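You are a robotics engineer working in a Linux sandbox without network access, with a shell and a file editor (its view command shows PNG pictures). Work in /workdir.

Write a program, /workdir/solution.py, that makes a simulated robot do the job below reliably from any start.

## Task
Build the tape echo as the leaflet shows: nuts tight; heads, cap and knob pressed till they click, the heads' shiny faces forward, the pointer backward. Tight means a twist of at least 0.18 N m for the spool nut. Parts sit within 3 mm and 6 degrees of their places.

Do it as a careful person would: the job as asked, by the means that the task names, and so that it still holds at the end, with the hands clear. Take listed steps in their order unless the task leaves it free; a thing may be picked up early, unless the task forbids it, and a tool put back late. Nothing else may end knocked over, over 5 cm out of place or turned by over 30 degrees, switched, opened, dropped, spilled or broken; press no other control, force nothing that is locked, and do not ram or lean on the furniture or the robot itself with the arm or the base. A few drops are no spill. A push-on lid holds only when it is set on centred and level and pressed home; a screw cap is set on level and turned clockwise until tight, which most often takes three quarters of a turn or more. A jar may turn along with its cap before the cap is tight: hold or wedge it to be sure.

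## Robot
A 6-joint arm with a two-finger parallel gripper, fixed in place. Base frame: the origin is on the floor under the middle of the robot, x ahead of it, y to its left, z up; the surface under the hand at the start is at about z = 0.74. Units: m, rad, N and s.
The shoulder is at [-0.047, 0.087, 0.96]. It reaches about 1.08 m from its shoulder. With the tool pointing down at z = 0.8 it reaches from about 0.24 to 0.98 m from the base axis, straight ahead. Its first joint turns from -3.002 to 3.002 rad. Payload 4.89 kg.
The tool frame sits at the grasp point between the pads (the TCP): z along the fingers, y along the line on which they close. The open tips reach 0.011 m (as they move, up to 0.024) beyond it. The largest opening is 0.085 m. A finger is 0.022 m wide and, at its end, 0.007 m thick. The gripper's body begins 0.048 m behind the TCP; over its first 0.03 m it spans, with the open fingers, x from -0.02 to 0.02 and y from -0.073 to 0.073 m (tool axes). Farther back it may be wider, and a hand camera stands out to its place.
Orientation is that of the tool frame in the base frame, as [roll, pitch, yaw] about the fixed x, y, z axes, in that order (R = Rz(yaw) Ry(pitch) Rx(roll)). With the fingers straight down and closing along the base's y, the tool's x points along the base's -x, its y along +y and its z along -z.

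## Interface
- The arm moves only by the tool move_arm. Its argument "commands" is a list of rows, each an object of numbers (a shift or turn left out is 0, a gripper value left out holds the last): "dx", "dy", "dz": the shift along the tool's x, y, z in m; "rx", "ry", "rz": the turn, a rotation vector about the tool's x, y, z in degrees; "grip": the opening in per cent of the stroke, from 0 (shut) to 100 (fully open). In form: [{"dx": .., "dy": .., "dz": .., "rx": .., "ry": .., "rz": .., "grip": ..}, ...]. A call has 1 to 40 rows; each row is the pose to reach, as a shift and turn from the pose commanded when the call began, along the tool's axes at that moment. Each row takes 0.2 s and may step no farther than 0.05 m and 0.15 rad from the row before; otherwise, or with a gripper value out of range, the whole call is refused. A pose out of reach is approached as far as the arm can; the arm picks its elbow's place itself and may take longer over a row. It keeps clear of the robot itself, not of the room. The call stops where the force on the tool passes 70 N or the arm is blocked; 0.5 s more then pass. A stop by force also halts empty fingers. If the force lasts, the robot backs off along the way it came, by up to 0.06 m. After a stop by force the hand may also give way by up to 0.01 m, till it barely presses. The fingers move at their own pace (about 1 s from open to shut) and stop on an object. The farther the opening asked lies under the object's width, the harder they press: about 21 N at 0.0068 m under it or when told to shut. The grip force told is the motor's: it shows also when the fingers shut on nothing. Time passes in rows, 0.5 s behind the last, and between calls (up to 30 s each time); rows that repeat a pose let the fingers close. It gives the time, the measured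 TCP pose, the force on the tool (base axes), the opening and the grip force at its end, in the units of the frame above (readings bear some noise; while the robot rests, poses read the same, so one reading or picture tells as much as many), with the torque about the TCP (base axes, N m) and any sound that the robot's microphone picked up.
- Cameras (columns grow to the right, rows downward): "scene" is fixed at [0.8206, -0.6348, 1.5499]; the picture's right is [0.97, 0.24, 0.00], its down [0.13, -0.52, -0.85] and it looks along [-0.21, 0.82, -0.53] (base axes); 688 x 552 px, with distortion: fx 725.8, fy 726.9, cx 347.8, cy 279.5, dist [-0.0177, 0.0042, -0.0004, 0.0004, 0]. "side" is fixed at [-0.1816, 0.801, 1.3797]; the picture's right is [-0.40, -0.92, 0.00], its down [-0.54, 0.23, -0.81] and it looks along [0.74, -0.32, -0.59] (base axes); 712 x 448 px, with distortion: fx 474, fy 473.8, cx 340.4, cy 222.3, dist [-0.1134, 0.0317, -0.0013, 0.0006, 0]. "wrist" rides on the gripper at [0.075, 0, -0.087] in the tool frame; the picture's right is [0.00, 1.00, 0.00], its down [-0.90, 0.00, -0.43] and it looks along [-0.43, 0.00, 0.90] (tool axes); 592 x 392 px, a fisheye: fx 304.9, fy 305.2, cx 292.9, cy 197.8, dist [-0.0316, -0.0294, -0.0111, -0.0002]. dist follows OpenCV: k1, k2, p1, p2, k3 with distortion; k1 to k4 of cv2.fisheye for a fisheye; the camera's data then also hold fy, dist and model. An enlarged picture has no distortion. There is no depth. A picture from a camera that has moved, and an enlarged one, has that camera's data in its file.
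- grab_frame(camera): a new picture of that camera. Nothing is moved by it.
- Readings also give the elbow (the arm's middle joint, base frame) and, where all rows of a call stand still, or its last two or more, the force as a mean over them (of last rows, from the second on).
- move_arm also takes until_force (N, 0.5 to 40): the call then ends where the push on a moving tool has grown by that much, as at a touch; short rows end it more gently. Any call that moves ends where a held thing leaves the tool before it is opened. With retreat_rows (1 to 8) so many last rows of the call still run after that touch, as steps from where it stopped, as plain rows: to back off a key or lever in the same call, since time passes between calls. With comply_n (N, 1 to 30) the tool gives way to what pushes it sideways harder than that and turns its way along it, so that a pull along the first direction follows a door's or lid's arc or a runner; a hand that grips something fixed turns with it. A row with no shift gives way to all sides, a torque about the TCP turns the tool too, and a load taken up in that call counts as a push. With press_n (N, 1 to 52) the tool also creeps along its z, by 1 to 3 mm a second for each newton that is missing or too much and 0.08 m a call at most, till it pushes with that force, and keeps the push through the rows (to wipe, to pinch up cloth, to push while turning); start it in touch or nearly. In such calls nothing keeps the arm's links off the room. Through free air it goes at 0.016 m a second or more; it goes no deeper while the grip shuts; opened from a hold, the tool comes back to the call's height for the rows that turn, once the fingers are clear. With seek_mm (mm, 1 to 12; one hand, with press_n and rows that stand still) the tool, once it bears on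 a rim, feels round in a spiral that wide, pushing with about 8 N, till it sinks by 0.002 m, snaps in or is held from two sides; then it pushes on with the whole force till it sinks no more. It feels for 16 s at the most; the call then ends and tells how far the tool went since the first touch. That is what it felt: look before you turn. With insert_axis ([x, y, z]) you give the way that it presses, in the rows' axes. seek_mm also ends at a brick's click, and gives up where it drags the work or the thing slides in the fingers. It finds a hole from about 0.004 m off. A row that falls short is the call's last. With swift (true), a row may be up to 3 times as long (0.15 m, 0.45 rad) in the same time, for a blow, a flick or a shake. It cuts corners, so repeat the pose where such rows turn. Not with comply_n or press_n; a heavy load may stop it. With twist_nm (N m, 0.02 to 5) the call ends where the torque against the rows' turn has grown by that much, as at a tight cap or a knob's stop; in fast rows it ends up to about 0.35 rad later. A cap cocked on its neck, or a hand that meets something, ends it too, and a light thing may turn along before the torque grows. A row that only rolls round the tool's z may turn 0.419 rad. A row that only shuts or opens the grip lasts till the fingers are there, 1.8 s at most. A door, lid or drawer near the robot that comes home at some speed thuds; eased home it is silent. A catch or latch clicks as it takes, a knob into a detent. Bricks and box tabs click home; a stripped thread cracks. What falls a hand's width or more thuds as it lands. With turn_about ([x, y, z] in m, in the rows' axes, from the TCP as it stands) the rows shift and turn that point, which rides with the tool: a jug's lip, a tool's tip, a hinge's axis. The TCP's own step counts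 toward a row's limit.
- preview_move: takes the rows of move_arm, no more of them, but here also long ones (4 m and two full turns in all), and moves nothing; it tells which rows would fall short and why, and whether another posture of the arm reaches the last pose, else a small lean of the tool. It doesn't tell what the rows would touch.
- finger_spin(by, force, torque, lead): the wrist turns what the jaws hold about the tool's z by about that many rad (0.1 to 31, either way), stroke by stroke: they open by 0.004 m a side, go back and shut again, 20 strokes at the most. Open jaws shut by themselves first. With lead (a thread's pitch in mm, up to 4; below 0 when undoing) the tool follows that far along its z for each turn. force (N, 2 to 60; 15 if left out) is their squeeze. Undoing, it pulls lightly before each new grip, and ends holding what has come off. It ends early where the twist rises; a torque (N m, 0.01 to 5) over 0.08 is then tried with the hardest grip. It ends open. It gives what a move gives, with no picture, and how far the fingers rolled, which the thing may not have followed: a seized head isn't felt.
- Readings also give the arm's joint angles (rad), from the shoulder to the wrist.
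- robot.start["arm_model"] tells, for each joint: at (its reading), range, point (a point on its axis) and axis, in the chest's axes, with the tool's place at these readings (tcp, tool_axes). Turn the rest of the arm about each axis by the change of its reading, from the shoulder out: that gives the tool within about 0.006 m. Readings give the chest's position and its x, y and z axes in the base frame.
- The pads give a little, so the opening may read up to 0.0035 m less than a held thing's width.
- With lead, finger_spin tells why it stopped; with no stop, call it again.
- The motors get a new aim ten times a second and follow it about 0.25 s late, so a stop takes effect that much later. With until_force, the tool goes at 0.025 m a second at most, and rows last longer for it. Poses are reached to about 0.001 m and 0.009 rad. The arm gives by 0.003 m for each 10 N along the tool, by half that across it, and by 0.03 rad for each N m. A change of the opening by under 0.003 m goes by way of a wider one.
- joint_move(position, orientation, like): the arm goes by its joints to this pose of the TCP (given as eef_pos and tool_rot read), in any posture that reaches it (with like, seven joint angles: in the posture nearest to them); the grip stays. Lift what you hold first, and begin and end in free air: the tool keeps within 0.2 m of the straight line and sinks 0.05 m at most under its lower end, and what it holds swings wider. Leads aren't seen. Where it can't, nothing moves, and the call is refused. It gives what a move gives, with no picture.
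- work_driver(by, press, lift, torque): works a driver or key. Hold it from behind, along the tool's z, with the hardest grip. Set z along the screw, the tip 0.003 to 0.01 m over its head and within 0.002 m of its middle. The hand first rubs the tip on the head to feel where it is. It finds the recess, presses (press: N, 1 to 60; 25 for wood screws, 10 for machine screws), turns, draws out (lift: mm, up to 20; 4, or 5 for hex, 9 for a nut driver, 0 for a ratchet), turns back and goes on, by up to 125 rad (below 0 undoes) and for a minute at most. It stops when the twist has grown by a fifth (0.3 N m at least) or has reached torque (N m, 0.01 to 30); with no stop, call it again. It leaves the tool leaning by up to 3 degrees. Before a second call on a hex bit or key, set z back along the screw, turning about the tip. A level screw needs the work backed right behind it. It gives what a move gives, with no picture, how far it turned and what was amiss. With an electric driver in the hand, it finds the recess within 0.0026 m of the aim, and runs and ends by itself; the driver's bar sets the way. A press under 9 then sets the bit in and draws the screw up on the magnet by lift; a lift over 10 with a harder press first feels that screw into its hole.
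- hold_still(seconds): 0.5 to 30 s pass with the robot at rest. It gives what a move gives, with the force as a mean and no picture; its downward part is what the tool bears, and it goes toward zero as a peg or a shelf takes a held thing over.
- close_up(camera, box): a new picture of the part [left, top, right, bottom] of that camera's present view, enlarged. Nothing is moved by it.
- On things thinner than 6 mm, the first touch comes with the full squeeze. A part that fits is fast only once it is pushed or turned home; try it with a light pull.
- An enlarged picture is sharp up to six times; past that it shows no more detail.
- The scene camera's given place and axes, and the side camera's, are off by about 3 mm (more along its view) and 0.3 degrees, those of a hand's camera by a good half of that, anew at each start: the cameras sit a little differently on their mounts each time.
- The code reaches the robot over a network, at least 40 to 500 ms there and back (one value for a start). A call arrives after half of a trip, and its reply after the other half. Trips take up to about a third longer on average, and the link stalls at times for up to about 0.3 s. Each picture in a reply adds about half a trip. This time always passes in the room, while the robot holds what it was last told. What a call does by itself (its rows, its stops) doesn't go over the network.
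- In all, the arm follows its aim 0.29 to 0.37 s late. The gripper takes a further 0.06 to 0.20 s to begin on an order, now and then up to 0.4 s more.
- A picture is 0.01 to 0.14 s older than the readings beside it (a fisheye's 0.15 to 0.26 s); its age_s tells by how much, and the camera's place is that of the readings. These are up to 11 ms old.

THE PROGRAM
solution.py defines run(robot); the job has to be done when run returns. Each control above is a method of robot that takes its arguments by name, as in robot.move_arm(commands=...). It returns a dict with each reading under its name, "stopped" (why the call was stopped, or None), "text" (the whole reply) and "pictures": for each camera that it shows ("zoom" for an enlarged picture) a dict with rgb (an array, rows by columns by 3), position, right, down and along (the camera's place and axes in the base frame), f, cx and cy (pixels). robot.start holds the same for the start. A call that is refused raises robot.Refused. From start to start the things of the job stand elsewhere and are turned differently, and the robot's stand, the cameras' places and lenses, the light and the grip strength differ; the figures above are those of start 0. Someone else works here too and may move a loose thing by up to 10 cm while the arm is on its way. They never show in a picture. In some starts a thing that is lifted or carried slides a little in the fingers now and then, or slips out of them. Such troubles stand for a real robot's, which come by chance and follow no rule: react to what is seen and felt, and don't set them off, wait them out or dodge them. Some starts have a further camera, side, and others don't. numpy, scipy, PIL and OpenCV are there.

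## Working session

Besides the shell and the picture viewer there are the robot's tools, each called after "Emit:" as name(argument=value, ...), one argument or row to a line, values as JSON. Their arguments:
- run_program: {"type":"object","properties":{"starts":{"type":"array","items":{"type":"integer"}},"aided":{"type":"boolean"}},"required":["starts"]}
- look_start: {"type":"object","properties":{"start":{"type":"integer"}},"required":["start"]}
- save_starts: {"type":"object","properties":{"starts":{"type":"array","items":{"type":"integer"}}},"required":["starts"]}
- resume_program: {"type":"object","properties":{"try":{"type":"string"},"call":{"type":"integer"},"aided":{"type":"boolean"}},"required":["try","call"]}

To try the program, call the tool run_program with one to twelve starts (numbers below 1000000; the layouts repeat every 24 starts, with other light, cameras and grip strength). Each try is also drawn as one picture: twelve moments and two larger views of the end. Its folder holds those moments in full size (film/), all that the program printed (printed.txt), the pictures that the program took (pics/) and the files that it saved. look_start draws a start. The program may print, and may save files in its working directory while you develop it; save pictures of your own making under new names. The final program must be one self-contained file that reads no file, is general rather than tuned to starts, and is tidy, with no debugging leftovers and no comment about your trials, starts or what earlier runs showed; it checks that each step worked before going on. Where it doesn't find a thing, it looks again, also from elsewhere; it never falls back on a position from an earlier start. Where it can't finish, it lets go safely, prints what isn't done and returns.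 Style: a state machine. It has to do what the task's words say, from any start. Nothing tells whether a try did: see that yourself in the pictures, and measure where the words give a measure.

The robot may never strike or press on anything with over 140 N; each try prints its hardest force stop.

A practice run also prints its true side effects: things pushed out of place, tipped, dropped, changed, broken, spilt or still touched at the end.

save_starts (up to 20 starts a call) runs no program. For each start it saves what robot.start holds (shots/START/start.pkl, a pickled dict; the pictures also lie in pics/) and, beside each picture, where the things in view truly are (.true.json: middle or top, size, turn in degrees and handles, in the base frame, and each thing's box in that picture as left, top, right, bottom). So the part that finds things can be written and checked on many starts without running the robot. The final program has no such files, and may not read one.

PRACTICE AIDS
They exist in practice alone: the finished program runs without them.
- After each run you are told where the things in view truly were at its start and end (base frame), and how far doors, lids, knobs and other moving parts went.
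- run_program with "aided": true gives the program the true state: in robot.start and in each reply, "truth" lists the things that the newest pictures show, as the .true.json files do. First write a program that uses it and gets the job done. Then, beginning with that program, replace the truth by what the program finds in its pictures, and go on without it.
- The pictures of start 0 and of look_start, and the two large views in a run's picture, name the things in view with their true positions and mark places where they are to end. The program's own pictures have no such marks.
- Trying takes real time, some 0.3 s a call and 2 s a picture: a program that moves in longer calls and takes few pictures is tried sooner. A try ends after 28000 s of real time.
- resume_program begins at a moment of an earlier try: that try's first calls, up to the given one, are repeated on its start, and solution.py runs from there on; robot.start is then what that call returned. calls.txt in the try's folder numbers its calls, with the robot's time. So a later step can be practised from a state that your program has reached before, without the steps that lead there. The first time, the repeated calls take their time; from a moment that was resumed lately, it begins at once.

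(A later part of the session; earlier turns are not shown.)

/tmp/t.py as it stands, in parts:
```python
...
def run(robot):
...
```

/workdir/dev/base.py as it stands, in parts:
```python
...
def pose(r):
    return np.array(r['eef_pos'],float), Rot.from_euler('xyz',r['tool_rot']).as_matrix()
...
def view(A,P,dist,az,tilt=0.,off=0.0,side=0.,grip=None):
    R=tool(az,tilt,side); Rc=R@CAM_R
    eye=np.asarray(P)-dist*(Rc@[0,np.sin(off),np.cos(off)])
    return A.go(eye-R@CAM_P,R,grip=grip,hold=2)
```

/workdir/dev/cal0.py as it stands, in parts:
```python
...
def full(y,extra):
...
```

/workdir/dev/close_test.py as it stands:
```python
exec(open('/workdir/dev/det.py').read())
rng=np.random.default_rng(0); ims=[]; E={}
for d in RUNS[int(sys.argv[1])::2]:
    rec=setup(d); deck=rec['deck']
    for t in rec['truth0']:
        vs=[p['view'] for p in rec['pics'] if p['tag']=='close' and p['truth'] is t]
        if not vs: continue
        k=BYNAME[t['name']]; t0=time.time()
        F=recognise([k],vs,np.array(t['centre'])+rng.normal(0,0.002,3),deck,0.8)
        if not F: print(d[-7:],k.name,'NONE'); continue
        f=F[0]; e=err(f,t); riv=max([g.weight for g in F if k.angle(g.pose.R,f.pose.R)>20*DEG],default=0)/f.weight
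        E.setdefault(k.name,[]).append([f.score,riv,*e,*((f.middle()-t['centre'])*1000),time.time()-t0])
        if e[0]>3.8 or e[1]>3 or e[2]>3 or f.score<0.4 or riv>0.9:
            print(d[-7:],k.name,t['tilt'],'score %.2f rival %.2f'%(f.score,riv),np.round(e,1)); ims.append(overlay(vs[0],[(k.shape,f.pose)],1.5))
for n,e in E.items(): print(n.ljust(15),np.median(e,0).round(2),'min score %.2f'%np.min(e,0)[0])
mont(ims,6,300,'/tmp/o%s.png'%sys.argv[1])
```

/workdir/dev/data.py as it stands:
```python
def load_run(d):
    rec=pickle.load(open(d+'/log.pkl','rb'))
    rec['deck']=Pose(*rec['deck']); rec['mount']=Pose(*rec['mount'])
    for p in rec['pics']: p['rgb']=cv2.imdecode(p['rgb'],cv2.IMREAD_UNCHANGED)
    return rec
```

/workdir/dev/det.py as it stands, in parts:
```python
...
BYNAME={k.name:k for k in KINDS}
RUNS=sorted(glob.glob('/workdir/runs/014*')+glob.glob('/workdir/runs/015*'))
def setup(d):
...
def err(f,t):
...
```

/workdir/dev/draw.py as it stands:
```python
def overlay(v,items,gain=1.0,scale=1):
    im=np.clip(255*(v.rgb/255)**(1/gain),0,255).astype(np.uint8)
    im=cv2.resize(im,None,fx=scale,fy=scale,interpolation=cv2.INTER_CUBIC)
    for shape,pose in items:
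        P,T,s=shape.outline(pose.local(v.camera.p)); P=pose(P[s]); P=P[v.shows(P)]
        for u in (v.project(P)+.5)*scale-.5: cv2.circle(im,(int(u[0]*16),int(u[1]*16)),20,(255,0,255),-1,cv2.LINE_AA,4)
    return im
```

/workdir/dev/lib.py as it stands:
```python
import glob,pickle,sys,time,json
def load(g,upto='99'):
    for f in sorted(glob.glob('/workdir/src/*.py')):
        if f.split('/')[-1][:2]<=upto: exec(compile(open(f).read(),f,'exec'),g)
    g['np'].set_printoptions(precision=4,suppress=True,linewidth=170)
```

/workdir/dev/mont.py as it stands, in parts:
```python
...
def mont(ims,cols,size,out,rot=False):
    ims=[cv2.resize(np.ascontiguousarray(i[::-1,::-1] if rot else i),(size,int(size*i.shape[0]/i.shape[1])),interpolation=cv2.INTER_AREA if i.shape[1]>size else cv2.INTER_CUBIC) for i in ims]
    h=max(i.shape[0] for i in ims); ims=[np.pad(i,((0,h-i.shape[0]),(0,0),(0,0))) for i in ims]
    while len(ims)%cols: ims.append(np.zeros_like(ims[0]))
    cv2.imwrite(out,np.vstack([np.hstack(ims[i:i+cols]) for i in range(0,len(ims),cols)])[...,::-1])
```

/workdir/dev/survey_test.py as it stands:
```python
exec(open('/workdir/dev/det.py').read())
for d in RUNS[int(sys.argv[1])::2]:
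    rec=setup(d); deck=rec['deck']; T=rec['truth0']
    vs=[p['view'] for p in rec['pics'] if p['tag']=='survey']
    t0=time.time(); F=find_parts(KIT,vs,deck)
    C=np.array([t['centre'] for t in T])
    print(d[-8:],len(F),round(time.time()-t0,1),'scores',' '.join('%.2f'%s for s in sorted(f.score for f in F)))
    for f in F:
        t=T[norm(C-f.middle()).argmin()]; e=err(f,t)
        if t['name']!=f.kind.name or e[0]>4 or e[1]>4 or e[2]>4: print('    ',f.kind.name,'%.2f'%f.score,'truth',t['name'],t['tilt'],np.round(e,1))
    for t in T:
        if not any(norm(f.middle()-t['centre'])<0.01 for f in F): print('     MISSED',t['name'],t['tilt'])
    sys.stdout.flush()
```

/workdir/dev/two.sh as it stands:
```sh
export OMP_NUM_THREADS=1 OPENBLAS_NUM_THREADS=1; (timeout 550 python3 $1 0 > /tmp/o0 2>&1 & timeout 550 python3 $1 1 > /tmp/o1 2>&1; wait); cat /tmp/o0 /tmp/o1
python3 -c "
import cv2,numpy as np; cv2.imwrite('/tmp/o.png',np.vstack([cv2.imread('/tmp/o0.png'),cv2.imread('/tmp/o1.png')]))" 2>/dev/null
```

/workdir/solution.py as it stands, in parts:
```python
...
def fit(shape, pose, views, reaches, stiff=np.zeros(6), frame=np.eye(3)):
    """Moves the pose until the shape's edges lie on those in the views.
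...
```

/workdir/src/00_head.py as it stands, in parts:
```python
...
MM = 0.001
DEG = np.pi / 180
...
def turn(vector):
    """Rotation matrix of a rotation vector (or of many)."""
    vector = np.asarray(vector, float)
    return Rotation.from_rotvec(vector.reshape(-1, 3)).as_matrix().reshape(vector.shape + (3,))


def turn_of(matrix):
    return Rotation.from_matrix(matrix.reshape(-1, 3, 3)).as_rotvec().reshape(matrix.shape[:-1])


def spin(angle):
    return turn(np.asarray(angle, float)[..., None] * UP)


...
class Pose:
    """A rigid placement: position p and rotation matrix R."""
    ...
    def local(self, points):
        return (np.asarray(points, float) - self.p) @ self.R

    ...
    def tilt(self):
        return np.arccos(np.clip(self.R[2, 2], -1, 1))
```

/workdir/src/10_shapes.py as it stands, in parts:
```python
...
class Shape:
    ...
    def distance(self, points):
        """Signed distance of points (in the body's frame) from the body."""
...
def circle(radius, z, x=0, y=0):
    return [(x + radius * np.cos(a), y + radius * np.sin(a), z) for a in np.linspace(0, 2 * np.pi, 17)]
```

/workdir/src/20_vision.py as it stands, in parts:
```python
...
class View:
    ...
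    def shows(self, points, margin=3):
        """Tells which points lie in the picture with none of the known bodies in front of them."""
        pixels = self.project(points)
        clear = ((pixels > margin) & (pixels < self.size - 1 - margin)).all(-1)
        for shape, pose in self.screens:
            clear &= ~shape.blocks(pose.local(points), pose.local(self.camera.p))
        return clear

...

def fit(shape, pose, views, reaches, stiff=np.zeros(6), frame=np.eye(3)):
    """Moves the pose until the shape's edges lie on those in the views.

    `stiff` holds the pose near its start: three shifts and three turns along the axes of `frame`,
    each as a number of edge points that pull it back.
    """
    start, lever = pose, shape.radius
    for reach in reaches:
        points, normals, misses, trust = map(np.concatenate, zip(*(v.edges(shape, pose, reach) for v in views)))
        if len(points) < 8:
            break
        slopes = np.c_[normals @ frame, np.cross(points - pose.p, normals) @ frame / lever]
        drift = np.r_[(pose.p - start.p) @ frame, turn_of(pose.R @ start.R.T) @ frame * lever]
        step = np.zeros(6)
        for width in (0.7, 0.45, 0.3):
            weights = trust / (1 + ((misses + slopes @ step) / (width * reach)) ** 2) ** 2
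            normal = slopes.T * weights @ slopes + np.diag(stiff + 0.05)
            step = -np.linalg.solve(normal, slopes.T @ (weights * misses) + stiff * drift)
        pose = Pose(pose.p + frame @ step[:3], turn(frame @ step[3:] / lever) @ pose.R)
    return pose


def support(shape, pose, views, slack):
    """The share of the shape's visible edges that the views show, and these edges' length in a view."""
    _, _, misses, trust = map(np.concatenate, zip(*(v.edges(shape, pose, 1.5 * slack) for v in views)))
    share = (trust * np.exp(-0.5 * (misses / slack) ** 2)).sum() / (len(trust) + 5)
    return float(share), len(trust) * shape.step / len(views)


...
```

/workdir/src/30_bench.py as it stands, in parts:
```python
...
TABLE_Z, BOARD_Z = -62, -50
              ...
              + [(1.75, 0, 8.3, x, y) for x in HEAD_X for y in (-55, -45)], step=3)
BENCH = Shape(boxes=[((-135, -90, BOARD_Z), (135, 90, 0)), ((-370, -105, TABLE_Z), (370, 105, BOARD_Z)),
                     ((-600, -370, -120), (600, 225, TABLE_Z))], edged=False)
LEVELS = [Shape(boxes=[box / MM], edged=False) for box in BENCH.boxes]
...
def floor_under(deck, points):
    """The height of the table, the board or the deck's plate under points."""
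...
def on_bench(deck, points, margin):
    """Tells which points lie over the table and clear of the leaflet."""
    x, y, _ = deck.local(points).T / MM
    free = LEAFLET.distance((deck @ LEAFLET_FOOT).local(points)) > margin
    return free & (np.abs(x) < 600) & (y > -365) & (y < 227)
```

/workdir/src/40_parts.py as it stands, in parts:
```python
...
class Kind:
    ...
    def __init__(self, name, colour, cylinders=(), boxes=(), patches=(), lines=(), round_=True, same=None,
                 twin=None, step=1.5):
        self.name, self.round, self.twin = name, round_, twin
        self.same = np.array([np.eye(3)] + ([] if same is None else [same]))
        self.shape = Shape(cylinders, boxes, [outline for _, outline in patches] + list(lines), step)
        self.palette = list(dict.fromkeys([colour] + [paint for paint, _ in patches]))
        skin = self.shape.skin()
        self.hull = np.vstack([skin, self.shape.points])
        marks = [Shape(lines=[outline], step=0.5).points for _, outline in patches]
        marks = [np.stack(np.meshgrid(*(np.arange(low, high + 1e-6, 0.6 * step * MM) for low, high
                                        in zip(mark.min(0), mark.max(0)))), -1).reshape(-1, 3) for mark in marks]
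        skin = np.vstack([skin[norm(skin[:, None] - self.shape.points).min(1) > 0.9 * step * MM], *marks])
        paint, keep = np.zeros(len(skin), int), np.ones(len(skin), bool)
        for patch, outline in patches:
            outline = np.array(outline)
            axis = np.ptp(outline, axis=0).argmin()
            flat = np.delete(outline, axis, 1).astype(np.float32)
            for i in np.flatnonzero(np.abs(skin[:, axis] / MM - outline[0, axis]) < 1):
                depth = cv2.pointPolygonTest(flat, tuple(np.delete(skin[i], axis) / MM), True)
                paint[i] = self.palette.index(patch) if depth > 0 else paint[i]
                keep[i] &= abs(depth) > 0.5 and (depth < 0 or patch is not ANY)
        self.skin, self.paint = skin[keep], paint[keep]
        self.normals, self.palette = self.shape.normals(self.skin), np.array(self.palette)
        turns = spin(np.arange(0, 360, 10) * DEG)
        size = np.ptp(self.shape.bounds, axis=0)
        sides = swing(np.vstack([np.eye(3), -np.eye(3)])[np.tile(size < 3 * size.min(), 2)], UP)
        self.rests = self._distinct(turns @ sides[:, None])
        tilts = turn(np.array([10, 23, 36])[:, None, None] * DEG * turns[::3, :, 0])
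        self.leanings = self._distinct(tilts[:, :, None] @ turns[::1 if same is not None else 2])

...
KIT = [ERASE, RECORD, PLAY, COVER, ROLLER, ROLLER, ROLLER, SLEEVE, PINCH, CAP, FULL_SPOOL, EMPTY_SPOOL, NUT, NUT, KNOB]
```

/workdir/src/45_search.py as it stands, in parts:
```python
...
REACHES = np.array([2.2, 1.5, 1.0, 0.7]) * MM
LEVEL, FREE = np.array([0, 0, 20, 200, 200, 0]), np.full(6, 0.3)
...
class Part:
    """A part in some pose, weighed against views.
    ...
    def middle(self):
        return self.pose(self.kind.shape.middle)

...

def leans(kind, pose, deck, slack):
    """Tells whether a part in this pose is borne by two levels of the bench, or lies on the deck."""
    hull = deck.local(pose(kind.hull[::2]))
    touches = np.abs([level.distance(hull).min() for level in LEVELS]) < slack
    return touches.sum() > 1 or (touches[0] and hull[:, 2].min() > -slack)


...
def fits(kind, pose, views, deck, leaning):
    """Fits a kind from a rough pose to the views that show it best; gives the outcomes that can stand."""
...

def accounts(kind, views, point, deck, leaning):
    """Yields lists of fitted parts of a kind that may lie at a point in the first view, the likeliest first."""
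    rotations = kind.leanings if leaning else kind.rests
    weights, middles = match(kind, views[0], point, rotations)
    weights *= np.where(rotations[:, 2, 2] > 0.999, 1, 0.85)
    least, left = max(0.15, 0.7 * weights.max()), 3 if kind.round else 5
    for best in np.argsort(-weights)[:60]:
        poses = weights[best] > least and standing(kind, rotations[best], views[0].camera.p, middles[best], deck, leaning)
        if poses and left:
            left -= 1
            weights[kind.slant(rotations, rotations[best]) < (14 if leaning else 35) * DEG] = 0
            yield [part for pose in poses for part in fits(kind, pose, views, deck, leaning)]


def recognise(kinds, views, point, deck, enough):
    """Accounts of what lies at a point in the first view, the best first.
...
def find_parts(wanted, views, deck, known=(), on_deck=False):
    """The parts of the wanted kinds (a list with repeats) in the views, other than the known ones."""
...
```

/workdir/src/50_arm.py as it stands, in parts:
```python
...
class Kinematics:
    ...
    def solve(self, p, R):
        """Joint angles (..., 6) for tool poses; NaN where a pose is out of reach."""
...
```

```bash
tail -n +11 /tmp/bash_jobs.1000/09f0710de632/stdout; cd /workdir; cat > /tmp/b.py <<'EOF'
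exec(open('/workdir/dev/det.py').read())
ims=[]
for d,n in (('015_start15','head cover'),('014_start14','head cover'),('015_start6','head cover')):
    rec=setup('/workdir/runs/'+d); deck=rec['deck']
    t=[t for t in rec['truth0'] if t['name']==n][0]; print(d,deck.local(t['centre']),t)
    vs=[p['view'] for p in rec['pics'] if p['tag']=='close' and p['truth'] is t]
    F=recognise([BYNAME[n]],vs,np.array(t['centre']),deck,.8); print([(round(float(f.score),2),round(f.pose.tilt()/DEG),deck.local(f.middle())) for f in F[:3]])
    ims.append(overlay(vs[0],[(COVER.shape,F[0].pose)],1.8))
mont(ims,3,592,'/tmp/o.png')
EOF
python3 /tmp/b.py
```

```text
4_start0 15 88.5 scores 0.46 0.60 0.60 0.65 0.68 0.68 0.69 0.74 0.75 0.77 0.79 0.80 0.80 0.82 0.84
     full spool 0.65 truth full spool 19 [ 3.9 19.   0. ]
     head cover 0.46 truth head cover 7 [5.3 7.  1.2]
4_start2 15 100.0 scores 0.52 0.56 0.71 0.73 0.74 0.79 0.79 0.80 0.82 0.83 0.84 0.85 0.86 0.91 0.91
     speed knob 0.56 truth speed knob 96 [1.3 6.  0. ]
5_start1 15 64.0 scores 0.51 0.60 0.64 0.66 0.68 0.69 0.70 0.74 0.75 0.77 0.79 0.83 0.84 0.84 0.88
     full spool 0.60 truth full spool 19 [ 8.9 19.   0. ]
_start15 15 65.8 scores 0.50 0.51 0.52 0.52 0.52 0.58 0.59 0.63 0.63 0.67 0.70 0.70 0.70 0.74 0.83
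     head cover 0.52 truth head cover 7 [4.  7.  1.6]
     speed knob 0.51 truth speed knob 0 [2.2 0.  9.6]
_start23 15 64.8 scores 0.53 0.53 0.54 0.58 0.62 0.64 0.65 0.66 0.71 0.72 0.78 0.79 0.81 0.82 0.82
     head cover 0.53 truth head cover 0 [6.1 0.  0.4]
5_start6 15 93.4 scores 0.58 0.59 0.61 0.63 0.63 0.69 0.70 0.70 0.72 0.76 0.78 0.79 0.80 0.81 0.83
_start14 15 60.0 scores 0.54 0.55 0.56 0.59 0.61 0.61 0.64 0.67 0.69 0.76 0.77 0.78 0.78 0.85 0.89
     speed knob 0.59 truth speed knob 32 [3.  5.2 4.6]
_start20 15 115.8 scores 0.41 0.47 0.50 0.53 0.54 0.54 0.55 0.62 0.63 0.64 0.69 0.71 0.73 0.75 0.79
_start12 15 91.5 scores 0.48 0.50 0.59 0.61 0.61 0.65 0.65 0.67 0.68 0.68 0.69 0.70 0.77 0.79 0.84
     erase head 0.68 truth erase head 0 [4.  0.  0.8]
     speed knob 0.59 truth speed knob 0 [4.4 0.  0.6]
     roller cap 0.61 truth roller cap 0 [4. 0. 0.]
_start17 15 84.3 scores 0.60 0.61 0.65 0.67 0.68 0.69 0.76 0.77 0.77 0.78 0.81 0.82 0.83 0.85 0.89
5_start5 15 87.6 scores 0.52 0.55 0.55 0.56 0.57 0.63 0.65 0.65 0.71 0.74 0.75 0.78 0.79 0.80 0.85
     full spool 0.65 truth full spool 19 [10.7 19.   0. ]
     head cover 0.52 truth head cover 0 [14.1  0.   0.4]
     MISSED full spool 19
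     MISSED head cover 0
5_start9 15 59.7 scores 0.57 0.68 0.69 0.72 0.72 0.74 0.78 0.79 0.80 0.83 0.84 0.87 0.87 0.88 0.90
015_start15 [-0.3625 -0.1013 -0.0399] {'name': 'head cover', 'centre': [0.31, 0.653, 0.761], 'size': [0.12, 0.034, 0.028], 'yaw': 4.0, 'tilt': 7, 'foot_top_z': [0.74, 0.782]}
[(0.72, 0, array([-0.3606, -0.0996, -0.0479])), (0.54, 0, array([-0.3633, -0.102 , -0.0359])), (0.15, 90, array([-0.3644, -0.1353, -0.045 ]))]
014_start14 [-0.3487 -0.0734 -0.0401] {'name': 'head cover', 'centre': [0.448, 0.629, 0.761], 'size': [0.12, 0.034, 0.028], 'yaw': 60.0, 'tilt': 7, 'foot_top_z': [0.74, 0.782]}
[(0.69, 0, array([-0.3489, -0.0716, -0.0479])), (0.56, 0, array([-0.3472, -0.0741, -0.0359])), (0.39, 180, array([-0.3477, -0.0766, -0.0359]))]
015_start6 [-0.3284  0.1462 -0.0396] {'name': 'head cover', 'centre': [0.545, 0.84, 0.761], 'size': [0.12, 0.034, 0.028], 'yaw': 93.0, 'tilt': 8, 'foot_top_z': [0.739, 0.782]}
[(0.46, 0, array([-0.3232,  0.1503, -0.0479])), (0.32, 90, array([-0.3284,  0.1454, -0.045 ])), (0.2, 180, array([-0.3326,  0.1415, -0.0479]))]
```

View /tmp/o.png

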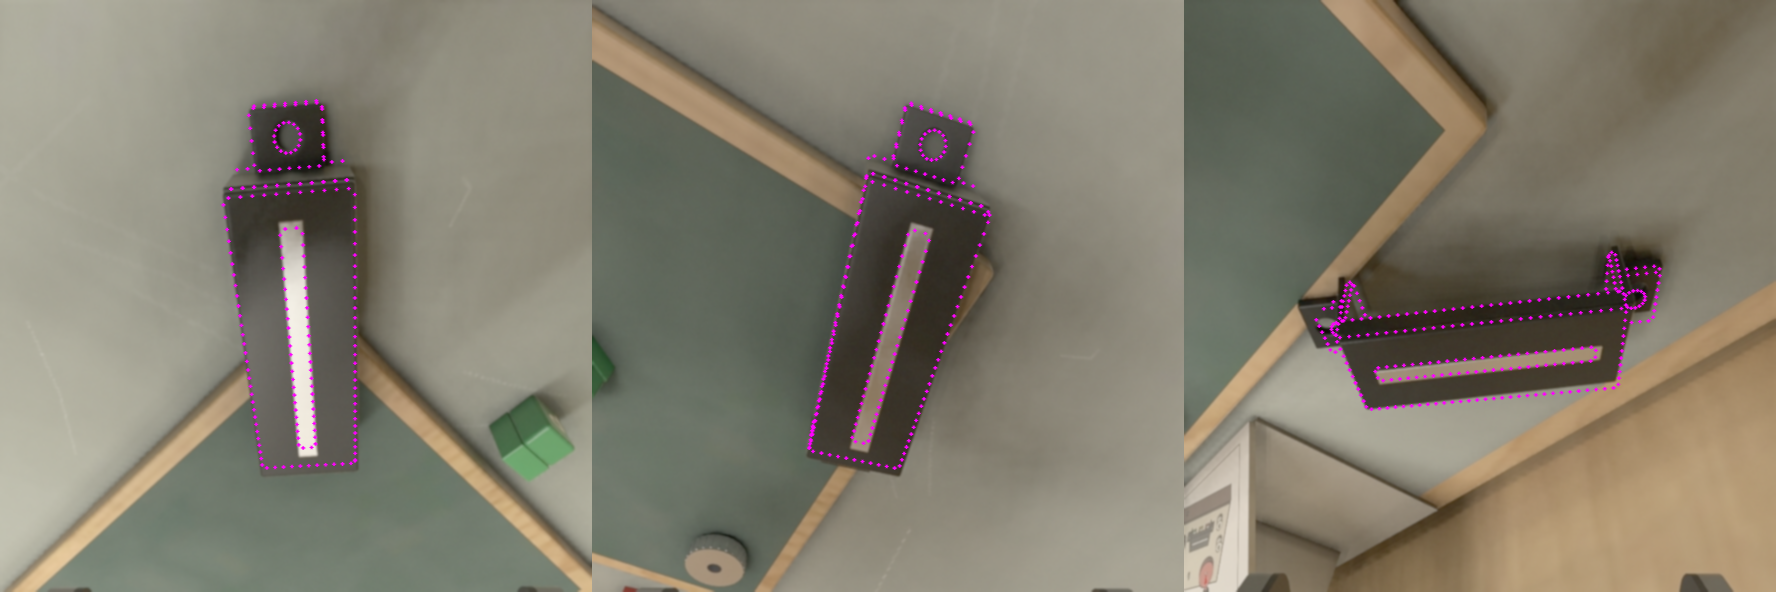

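```bash
cd /workdir && python3 - <<'EOF'
s=open('src/30_bench.py').read()
s=s.replace("((-135, -90, BOARD_Z), (135, 90, 0)), ((-370, -105, TABLE_Z), (370, 105, BOARD_Z))","((-135, -90, -120), (135, 90, 0)), ((-370, -105, -120), (370, 105, BOARD_Z))")
open('src/30_bench.py','w').write(s)
s=open('src/45_search.py').read()
a=s.index("def leans("); b=s.index("def accounts(")
s=s[:a]+'''class Footing:
    """What bears a leaning part: the table and the board's edge, or the deck's plate with its posts.

    In a fit it stands in for a view, with the points of contact as its edges.
    """

    def __init__(self, kind, deck, point):
        self.hull, self.deck = kind.hull, deck
        self.levels = LEVELS[:1] if point[2] > deck.p[2] else LEVELS[1:]

    def contacts(self, pose):
        hull = self.deck.local(pose(self.hull))
        points = [hull[[level.distance(hull).argmin()]] for level in self.levels]
        return (self.deck(np.vstack(points)),
                np.vstack([level.normals(point) for level, point in zip(self.levels, points)]) @ self.deck.R.T,
                np.hstack([level.distance(point) for level, point in zip(self.levels, points)]))

    def bears(self, pose, slack):
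        return np.abs(self.contacts(pose)[2]).max() < slack

    def edges(self, _, pose, reach):
        points, normals, gaps = self.contacts(pose)
        return points, normals, np.clip(gaps, -reach / 2, reach / 2), np.full(len(gaps), 4e3 * reach)


def standing(kind, R, eye, through, deck, leaning):
    """The poses in which a part, turned by R and seen with its middle in one direction, rests on something."""
    hull = (kind.hull - kind.shape.middle) @ R.T
    low = hull[:, 2].min()
    feet, poses = hull[hull[:, 2] < low + 2.5 * MM], []
    for level in deck.p[2] + np.array([0, BOARD_Z, TABLE_Z]) * MM:
        middle = eye + (through - eye) * (level - low - eye[2]) / (through - eye)[2]
        pose = Pose(middle - R @ kind.shape.middle, R)
        borne = feet[np.abs(floor_under(deck, middle + feet) - level) < MM]
        if len(borne) and on_bench(deck, middle + hull[::5], -2 * MM).all() and (
                Footing(kind, deck, middle).bears(pose, 7 * MM) if leaning else
                (borne @ np.transpose(circle(1, 0))).max(0).min() > -4 * MM
                and BENCH.distance(deck.local(middle + hull)).min() > -5 * MM):
            poses.append(pose)
    return poses


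def refit(kind, pose, views, deck, leaning):
    """Fits a kind from a rough pose to the views that show it best; gives the outcome and its twin."""
    views = sorted(views, key=lambda view: view.rim(pose(kind.shape.middle)))[:5]
    seen = np.array([view.shows(pose(kind.hull[::20])).mean() for view in views])
    views = [view for view, share in zip(views, seen) if share > max(0.4, 0.8 * seen.max())][:3]
    if not views:
        return []
    reaches = np.r_[kind.shape.radius * np.array([0.2, 0.14]), REACHES]
    if leaning:
        footing = Footing(kind, deck, pose(kind.shape.middle))
        pose = fit(kind.shape, pose, views + [footing], np.repeat(reaches, (2, 2, 2, 1, 1, 1)), FREE)
        if not footing.bears(pose, 3 * MM):
            return []
    else:
        pose = fit(kind.shape, pose, views, reaches, LEVEL)
    return [Part(kind, pose, views)] + ([] if kind.twin is None else [Part(kind, pose @ kind.twin, views)])


'''+s[b:]
s=s.replace("for part in fits(kind","for part in refit(kind")
s=s.replace("np.argsort(-weights)[:60]","np.argsort(-weights)[:100]")
open('src/45_search.py','w').write(s)
s=open('src/40_parts.py').read()
s=s.replace("np.array([10, 23, 36])","np.array([8, 20, 34])")
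open('src/40_parts.py','w').write(s)
EOF
sh dev/two.sh dev/close_test.py | grep -v "^[a-z ]*  \["; cat > /tmp/p.py <<'EOF'
exec(open('/workdir/dev/det.py').read())
import cProfile,pstats
rec=setup(RUNS[0]); deck=rec['deck']; T=rec['truth0']
vs=[p['view'] for p in rec['pics'] if p['tag']=='survey']
cProfile.run('F=find_parts(KIT,vs,deck)','/tmp/prof'); pstats.Stats('/tmp/prof').sort_stats('cumtime').print_stats(20)
EOF
OMP_NUM_THREADS=1 OPENBLAS_NUM_THREADS=1 python3 /tmp/p.py | cut -c1-120
```

```text
_start0 head cover 7 score 0.39 rival 0.85 [ 9.3 27.5  0.6]
_start2 speed knob 96 score 0.59 rival 0.66 [1.3 6.  0. ]
_start1 roller cap 87 score 0.68 rival 0.90 [2. 3. 0.]
start15 head cover 7 score 0.43 rival 0.45 [ 5.4 10.7  0.1]
start23 roller cap 0 score 0.45 rival 0.76 [6.1 0.  0. ]
_start6 head cover 8 score 0.46 rival 0.78 [10.5  8.   4.6]
start17 record head 90 score 0.67 rival 0.90 [1.8 0.  0. ]
start17 head cover 7 score 0.52 rival 0.46 [ 4.8 12.5  0.2]
start17 erase head 0 score 0.48 rival 0.94 [1.  0.  0.4]
Mon Dec 21 18:23:37 2026    /tmp/prof

         3469034 function calls (3468881 primitive calls) in 56.685 seconds

   Ordered by: cumulative time
   List reduced from 320 to 20 due to restriction <20>

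   ncalls  tottime  percall  cumtime  percall filename:lineno(function)
        1    0.000    0.000   56.687   56.687 {built-in method builtins.exec}
        1    0.001    0.001   56.687   56.687 <string>:1(<module>)
        1    0.011    0.011   56.686   56.686 /workdir/src/45_search.py:199(find_parts)
       23    0.012    0.001   55.791    2.426 /workdir/src/45_search.py:175(recognise)
      381    0.053    0.000   55.694    0.146 /workdir/src/45_search.py:161(accounts)
      204    0.001    0.000   47.042    0.231 {built-in method builtins.next}
      178    0.046    0.000   31.024    0.174 /workdir/src/45_search.py:143(refit)
      178    0.888    0.005   24.200    0.136 /workdir/src/20_vision.py:95(fit)
     3249    4.658    0.001   23.290    0.007 /workdir/src/20_vision.py:60(edges)
      204    1.038    0.005   22.855    0.112 /workdir/src/45_search.py:61(match)
     4317    0.080    0.000   21.290    0.005 /workdir/src/20_vision.py:103(<genexpr>)
    18501    4.112    0.000   14.670    0.001 /workdir/src/10_shapes.py:45(blocks)
     3453    1.406    0.000    9.559    0.003 /workdir/src/10_shapes.py:67(outline)
     4800    0.612    0.000    8.810    0.002 /workdir/src/20_vision.py:42(shows)
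       90    0.001    0.000    8.660    0.096 {built-in method builtins.sum}
      408    1.920    0.005    8.115    0.020 /workdir/src/45_search.py:85(slide)
      182    0.085    0.000    4.962    0.027 /workdir/src/45_search.py:17(__init__)
   133000    4.912    0.000    4.912    0.000 /workdir/src/10_shapes.py:51(between)
```

```bash
cd /workdir && cat > /tmp/b.py <<'EOF'
exec(open('/workdir/dev/det.py').read())
old=refit
def refit(kind,pose,views,deck,leaning):
    r=old(kind,pose,views,deck,leaning); p0=Part(kind,pose)
    print('   ',leaning,'from',(pose.R[2,:2]/DEG).round(),np.round(err(p0,t),1),'->',[((p.pose.R[2,:2]/DEG).round(),round(float(p.score),2),np.round(err(p,t),1)) for p in r]); return r
for d in ('014_start0','015_start15','015_start6'):
    rec=setup('/workdir/runs/'+d); deck=rec['deck']; n='head cover'
    t=[t for t in rec['truth0'] if t['name']==n][0]; print(d,deck.local(t['centre']))
    vs=[p['view'] for p in rec['pics'] if p['tag']=='close' and p['truth'] is t]
    F=recognise([BYNAME[n]],vs,np.array(t['centre']),deck,.8)
    for s in (-7,0,7):
        R=spin(t['yaw']*DEG)@turn([0,s*DEG,0]); p=Pose(t['centre']-R@COVER.shape.middle,R); print(s,Footing(COVER,deck,p.p).contacts(p)[2]*1000,end=''); refit(COVER,p,vs,deck,True)
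EOF
python3 /tmp/b.py | sed 's/array//g'
```

```text
014_start0 [-0.335   0.0706 -0.0411]
    False from [ 0. 57.] [20. 83. 12.] -> [(([-0., 57.]), 0.14, ([18.3, 83. ,  8.9]))]
    True from [-5. -6.] [5.5 1.  1.7] -> []
    True from [ -6. -32.] [10.  27.   0.3] -> [(([ -7., -31.]), 0.38, ([ 9.2, 27.1,  1.1]))]
    True from [-21. -25.] [16.4 27.   3.2] -> [(([-20., -25.]), 0.31, ([16.1, 27.4,  4.8]))]
    True from [-28. -16.] [23.7 27.  12.9] -> [(([-28., -16.]), 0.32, ([23.7, 27.1, 12.3]))]
    True from [-7. 18.] [ 5.5 13.   3.1] -> [(([-7., 17.]), 0.28, ([ 5.7, 11.9,  0.4]))]
-7 [-12.4221  -0.4221]    True from [7. 0.] [0. 0. 0.] -> []
0 [-5.1566  6.8434]    True from [0. 0.] [0. 7. 0.] -> []
7 [ 0.2504 -0.4243]    True from [-7.  0.] [0. 0. 0.] -> [(([-6., -0.]), 0.6, ([1.5, 0.7, 0.1]))]
015_start15 [-0.3625 -0.1013 -0.0399]
    False from [ 0. 57.] [48.4 83.  24. ] -> [(([-0., 57.]), 0.24, ([50.3, 83. ,  5.9]))]
    False from [0. 0.] [35.5  7.  54. ] -> [(([-0., -0.]), 0.1, ([32.8,  7. , 49.2]))]
    False from [ 0. 57.] [63.2 83.  54. ] -> [(([ 0., 57.]), 0.09, ([67.4, 83. , 51.6]))]
    False from [ 0. 57.] [37.4 83.  46. ] -> [(([-0., 57.]), 0.14, ([39.3, 83. , 44.2]))]
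    False from [0. 0.] [ 33.7 173.   46. ] -> [(([0., 0.]), 0.16, ([ 33.7, 173. ,  45.6]))]
    True from [ 4. -7.] [5.6 1.  3.8] -> []
    True from [10. 17.] [ 6.4 13.   5.5] -> [(([ 9., 16.]), 0.43, ([ 5. , 11.5,  0.1]))]
    True from [ 6. 32.] [11.3 27.   4.3] -> [(([ 6., 32.]), 0.26, ([ 9.1, 27.4,  5.1]))]
    True from [-21. -25.] [29.7 27.  30.8] -> []
    True from [-11. -30.] [31.2 27.  42.8] -> [(([-11., -30.]), 0.11, ([29.4, 26.5, 42.8]))]
-7 [1.4413 0.7694]    True from [7. 0.] [0. 0. 0.] -> [(([7., 0.]), 0.7, ([1.9, 0.3, 0.5]))]
0 [-3.9651  8.0349]    True from [0. 0.] [0. 7. 0.] -> []
7 [-11.2328   0.7672]    True from [-7.  0.] [0. 0. 0.] -> []
015_start6 [-0.3284  0.1462 -0.0396]
    False from [0. 0.] [10.9  8.   7. ] -> [(([ 0., -0.]), 0.45, ([10.5,  8. ,  4.5]))]
    False from [ 0. 57.] [ 7.1 82.   7. ] -> [(([ 0., 57.]), 0.3, ([ 5.4, 82. ,  7.9]))]
    False from [0. 0.] [  8.3 172.    7. ] -> [(([-0.,  0.]), 0.22, ([  8.9, 172. ,   3.3]))]
    False from [ 0. 57.] [31.9 82.   7. ] -> [(([-0., 57.]), 0.16, ([30.5, 82. ,  6.4]))]
    True from [32.  6.] [41.7 26.  45. ] -> [(([34.,  7.]), 0.24, ([40.5, 29.2, 42.7]))]
    True from [16. 28.] [25.5 26.  22.6] -> []
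    True from [-8. -0.] [0. 0. 3.] -> [(([-7.,  1.]), 0.54, ([2.2, 0.5, 1.9]))]
    True from [20.  0.] [15.9 12.  27. ] -> [(([19.,  1.]), 0.35, ([16.8, 11.5, 25. ]))]
    True from [ 11. -30.] [ 6.8 26.  10.2] -> [(([ 13., -30.]), 0.11, ([ 7.1, 26.4,  7.8]))]
-7 [-5.4558  0.9827]    True from [7. 0.] [0. 1. 0.] -> [(([4., 1.]), 0.43, ([2.8, 4.3, 6.4]))]
0 [-3.7493  8.2482]    True from [0. 0.] [0. 8. 0.] -> [(([-4.,  2.]), 0.5, ([1.2, 3.7, 1.4]))]
7 [1.6552 0.9805]    True from [-7.  0.] [0. 1. 0.] -> [(([-6.,  2.]), 0.49, ([1.7, 1.7, 0.2]))]
```

```bash
cd /workdir && python3 - <<'EOF'
s=open('src/20_vision.py').read()
a=s.index("def fit("); b=s.index("def support(")
s=s[:a]+'''def fit(shape, pose, views, reaches, stiff=np.zeros(6), frame=np.eye(3), contacts=None):
    """Moves the pose until the shape's edges lie on those in the views.

    `stiff` holds the pose near its start: three shifts and three turns along the axes of `frame`, each as
    a number of edge points that pull it back. `contacts` gives for a pose the points that must touch
    something, with the normals and the gaps there.
    """
    start, lever = pose, shape.radius
    for reach in reaches:
        found = [view.edges(shape, pose, reach) for view in views]
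        count = sum(len(edges[0]) for edges in found)
        if count < 8:
            break
        if contacts:
            points, normals, gaps = contacts(pose)
            found.append((points, normals, gaps, np.full(len(gaps), 0.1 * count * reach / MM)))
        points, normals, misses, trust = map(np.concatenate, zip(*found))
        slopes = np.c_[normals @ frame, np.cross(points - pose.p, normals) @ frame / lever]
        drift = np.r_[(pose.p - start.p) @ frame, turn_of(pose.R @ start.R.T) @ frame * lever]
        step, weights = np.zeros(6), trust.copy()
        for width in (0.7, 0.45, 0.3):
            weights[:count] = (trust / (1 + ((misses + slopes @ step) / (width * reach)) ** 2) ** 2)[:count]
            normal = slopes.T * weights @ slopes + np.diag(stiff + 0.05)
            step = -np.linalg.solve(normal, slopes.T @ (weights * misses) + stiff * drift)
        pose = Pose(pose.p + frame @ step[:3], turn(frame @ step[3:] / lever) @ pose.R)
    return pose


'''+s[b:]
open('src/20_vision.py','w').write(s)
s=open('src/45_search.py').read()
a=s.index("    def edges(self, _, pose"); b=s.index("def standing(")
s=s[:a].rstrip()+"\n\n\n"+s[b:]
s=s.replace('''with its posts.

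    In a fit it stands in for a view, with the points of contact as its edges.
    """''','with its posts."""')
s=s.replace("views + [footing], np.repeat(reaches, (2, 2, 2, 1, 1, 1)), FREE)","views, np.repeat(reaches, (1, 2, 3, 2, 1, 1)), FREE, contacts=footing.contacts)")
s=s.replace("weights *= np.where(rotations[:, 2, 2] > 0.999, 1, 0.85)","weights *= np.maximum(rotations[:, 2, 2], 0.82)")
s=s.replace("reaches = np.r_[kind.shape.radius * np.array([0.2, 0.14]), REACHES]","reaches = np.r_[np.sqrt(kind.shape.radius * MM) * np.array([0.9, 0.6]), REACHES]")
open('src/45_search.py','w').write(s)
EOF
python3 /tmp/b.py | sed 's/array//g' | grep -v False
```

```text
014_start0 [-0.335   0.0706 -0.0411]
    True from [-5. -6.] [5.5 1.  1.7] -> [(([-7., -6.]), 0.41, ([2.5, 2.1, 0.8]))]
    True from [ -6. -32.] [10.  27.   0.3] -> [(([ -8., -32.]), 0.39, ([ 9.5, 27.6,  0. ]))]
    True from [-7. 18.] [ 5.5 13.   3.1] -> [(([-8., 17.]), 0.24, ([ 6. , 12.4,  1.1]))]
    True from [-21. -25.] [16.4 27.   3.2] -> [(([-20., -25.]), 0.31, ([16.1, 27.3,  4.7]))]
    True from [-20.  -0.] [14.6 13.   8. ] -> [(([-20.,  -0.]), 0.26, ([14.8, 13.3,  7.1]))]
-7 [-12.4221  -0.4221]    True from [7. 0.] [0. 0. 0.] -> [(([-6., -0.]), 0.57, ([1.3, 0.6, 0. ]))]
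0 [-5.1566  6.8434]    True from [0. 0.] [0. 7. 0.] -> [(([-7., -0.]), 0.55, ([1.4, 0.5, 0. ]))]
7 [ 0.2504 -0.4243]    True from [-7.  0.] [0. 0. 0.] -> [(([-7.,  0.]), 0.54, ([1.5, 0.4, 0. ]))]
015_start15 [-0.3625 -0.1013 -0.0399]
    True from [ 4. -7.] [5.6 1.  3.8] -> [(([ 7., -7.]), 0.56, ([2.3, 3.2, 0.2]))]
    True from [10. 17.] [ 6.4 13.   5.5] -> [(([ 8., 17.]), 0.48, ([ 4.7, 11.7,  0. ]))]
-7 [1.4413 0.7694]    True from [7. 0.] [0. 0. 0.] -> [(([7., 0.]), 0.7, ([2. , 0.4, 0.5]))]
0 [-3.9651  8.0349]    True from [0. 0.] [0. 7. 0.] -> [(([ 6., -0.]), 0.7, ([1.8, 0.5, 0.5]))]
7 [-11.2328   0.7672]    True from [-7.  0.] [0. 0. 0.] -> [(([ 6., -0.]), 0.69, ([1.6, 0.6, 0.6]))]
015_start6 [-0.3284  0.1462 -0.0396]
    True from [-8. -0.] [0. 0. 3.] -> [(([-6.,  1.]), 0.48, ([1.7, 1.5, 1. ]))]
    True from [32.  6.] [41.7 26.  45. ] -> [(([32.,  7.]), 0.17, ([40.4, 26.9, 44.5]))]
    True from [8. 1.] [ 0.2  0.  16.9] -> [(([8., 5.]), 0.44, ([ 2.7,  1.2, 12.1]))]
    True from [16. 28.] [25.5 26.  22.6] -> [(([16., 25.]), 0.18, ([19.7, 23.4, 30.7]))]
    True from [ 0. 20.] [ 4.5 12.   3. ] -> [(([-5., 18.]), 0.21, ([ 6.2, 10.9,  5.3]))]
-7 [-5.4558  0.9827]    True from [7. 0.] [0. 1. 0.] -> [(([ 5., -1.]), 0.31, ([3.2, 2.6, 6. ]))]
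0 [-3.7493  8.2482]    True from [0. 0.] [0. 8. 0.] -> [(([-3., -0.]), 0.45, ([7.2, 4.6, 2.4]))]
7 [1.6552 0.9805]    True from [-7.  0.] [0. 1. 0.] -> [(([-6.,  1.]), 0.5, ([1.8, 1.5, 0.3]))]
```

```bash
cd /workdir && python3 - <<'EOF'
s=open('src/45_search.py').read()
a=s.index("        borne = feet["); b=s.index("def refit(")
s=s[:a]+'''        borne = feet[np.abs(floor_under(deck, middle + feet) - level) < MM]
        if not len(borne) or not on_bench(deck, middle + hull[::5], -2 * MM).all():
            continue
        if leaning:
            astride = R[2, 2] > 0.999 and len(borne) < len(feet) and not poses
            fitting = astride or Footing(kind, deck, middle).bears(pose, 7 * MM)
        else:
            balanced = (borne @ np.transpose(circle(1, 0))).max(0).min() > -4 * MM
            fitting = balanced and BENCH.distance(deck.local(middle + hull)).min() > -5 * MM
        poses += [pose] if fitting else []
    return poses


'''+s[b:]
s=s.replace("weights *= np.maximum(rotations[:, 2, 2], 0.82)","weights *= np.where(rotations[:, 2, 2] > 0.999, 1, 0.85)")
s=s.replace("least, left = max(0.15, 0.7 * weights.max()), 3 if kind.round else 5","least, left = max(0.15, 0.65 * weights.max()), 3 + leaning if kind.round else 5")
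open('src/45_search.py','w').write(s)
s=open('src/40_parts.py').read()
s=s.replace("np.array([8, 20, 34])","np.array([0, 18, 34])")
open('src/40_parts.py','w').write(s)
EOF
sh dev/two.sh dev/close_test.py | grep -v "^[a-z ]*  \["; sh dev/two.sh dev/survey_test.py
```

```text
_start2 head cover 7 score 0.39 rival 0.57 [5.1 0.4 0.7]
_start2 speed knob 96 score 0.59 rival 0.66 [1.3 6.  0. ]
_start1 roller cap 87 score 0.68 rival 0.90 [2. 3. 0.]
start23 roller cap 0 score 0.55 rival 0.75 [15.3  0.   0. ]
start23 spool nut 30 score 0.47 rival 0.56 [ 2.1 10.7  0. ]
_start6 head cover 8 score 0.47 rival 0.66 [9.5 6.3 5.4]
start14 speed knob 32 score 0.72 rival 0.75 [1.4 0.7 3.4]
start17 erase head 0 score 0.48 rival 0.94 [1.  0.  0.4]
4_start0 15 19.8 scores 0.60 0.61 0.63 0.66 0.68 0.69 0.74 0.75 0.78 0.79 0.79 0.80 0.82 0.82 0.84
4_start2 15 28.7 scores 0.51 0.55 0.71 0.74 0.75 0.79 0.79 0.80 0.82 0.84 0.84 0.85 0.86 0.90 0.91
     speed knob 0.55 truth speed knob 96 [1.3 6.  0. ]
5_start1 15 20.1 scores 0.51 0.64 0.66 0.68 0.69 0.71 0.74 0.75 0.77 0.79 0.83 0.84 0.84 0.85 0.87
_start15 15 20.5 scores 0.50 0.50 0.52 0.53 0.58 0.60 0.63 0.64 0.66 0.70 0.70 0.70 0.70 0.74 0.83
     speed knob 0.50 truth speed knob 0 [2.2 0.  8.6]
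_start23 15 18.8 scores 0.53 0.54 0.59 0.62 0.64 0.66 0.67 0.71 0.71 0.71 0.78 0.79 0.81 0.81 0.82
5_start6 15 25.7 scores 0.58 0.59 0.61 0.62 0.63 0.67 0.69 0.70 0.70 0.76 0.78 0.80 0.80 0.81 0.83
_start14 15 18.5 scores 0.54 0.56 0.58 0.60 0.61 0.64 0.66 0.69 0.72 0.76 0.77 0.78 0.78 0.85 0.89
     speed knob 0.58 truth speed knob 32 [ 1.9  0.5 11.2]
     capstan sleeve 0.72 truth capstan sleeve 0 [ 1.2 10.1  0. ]
_start20 15 29.6 scores 0.40 0.48 0.50 0.52 0.54 0.55 0.56 0.62 0.63 0.63 0.69 0.71 0.74 0.75 0.79
_start12 15 21.3 scores 0.48 0.50 0.59 0.61 0.61 0.65 0.66 0.67 0.67 0.68 0.69 0.70 0.78 0.80 0.84
     erase head 0.67 truth erase head 0 [4.  0.  0.8]
     speed knob 0.59 truth speed knob 0 [4.4 0.  0.6]
     roller cap 0.61 truth roller cap 0 [4. 0. 0.]
_start17 15 23.3 scores 0.61 0.65 0.66 0.67 0.68 0.69 0.76 0.77 0.77 0.78 0.81 0.82 0.83 0.85 0.90
5_start5 15 27.7 scores 0.56 0.56 0.56 0.58 0.64 0.66 0.68 0.72 0.72 0.74 0.78 0.80 0.80 0.85 0.86
5_start9 15 14.6 scores 0.57 0.59 0.68 0.69 0.71 0.72 0.78 0.79 0.80 0.83 0.84 0.87 0.87 0.88 0.90
```

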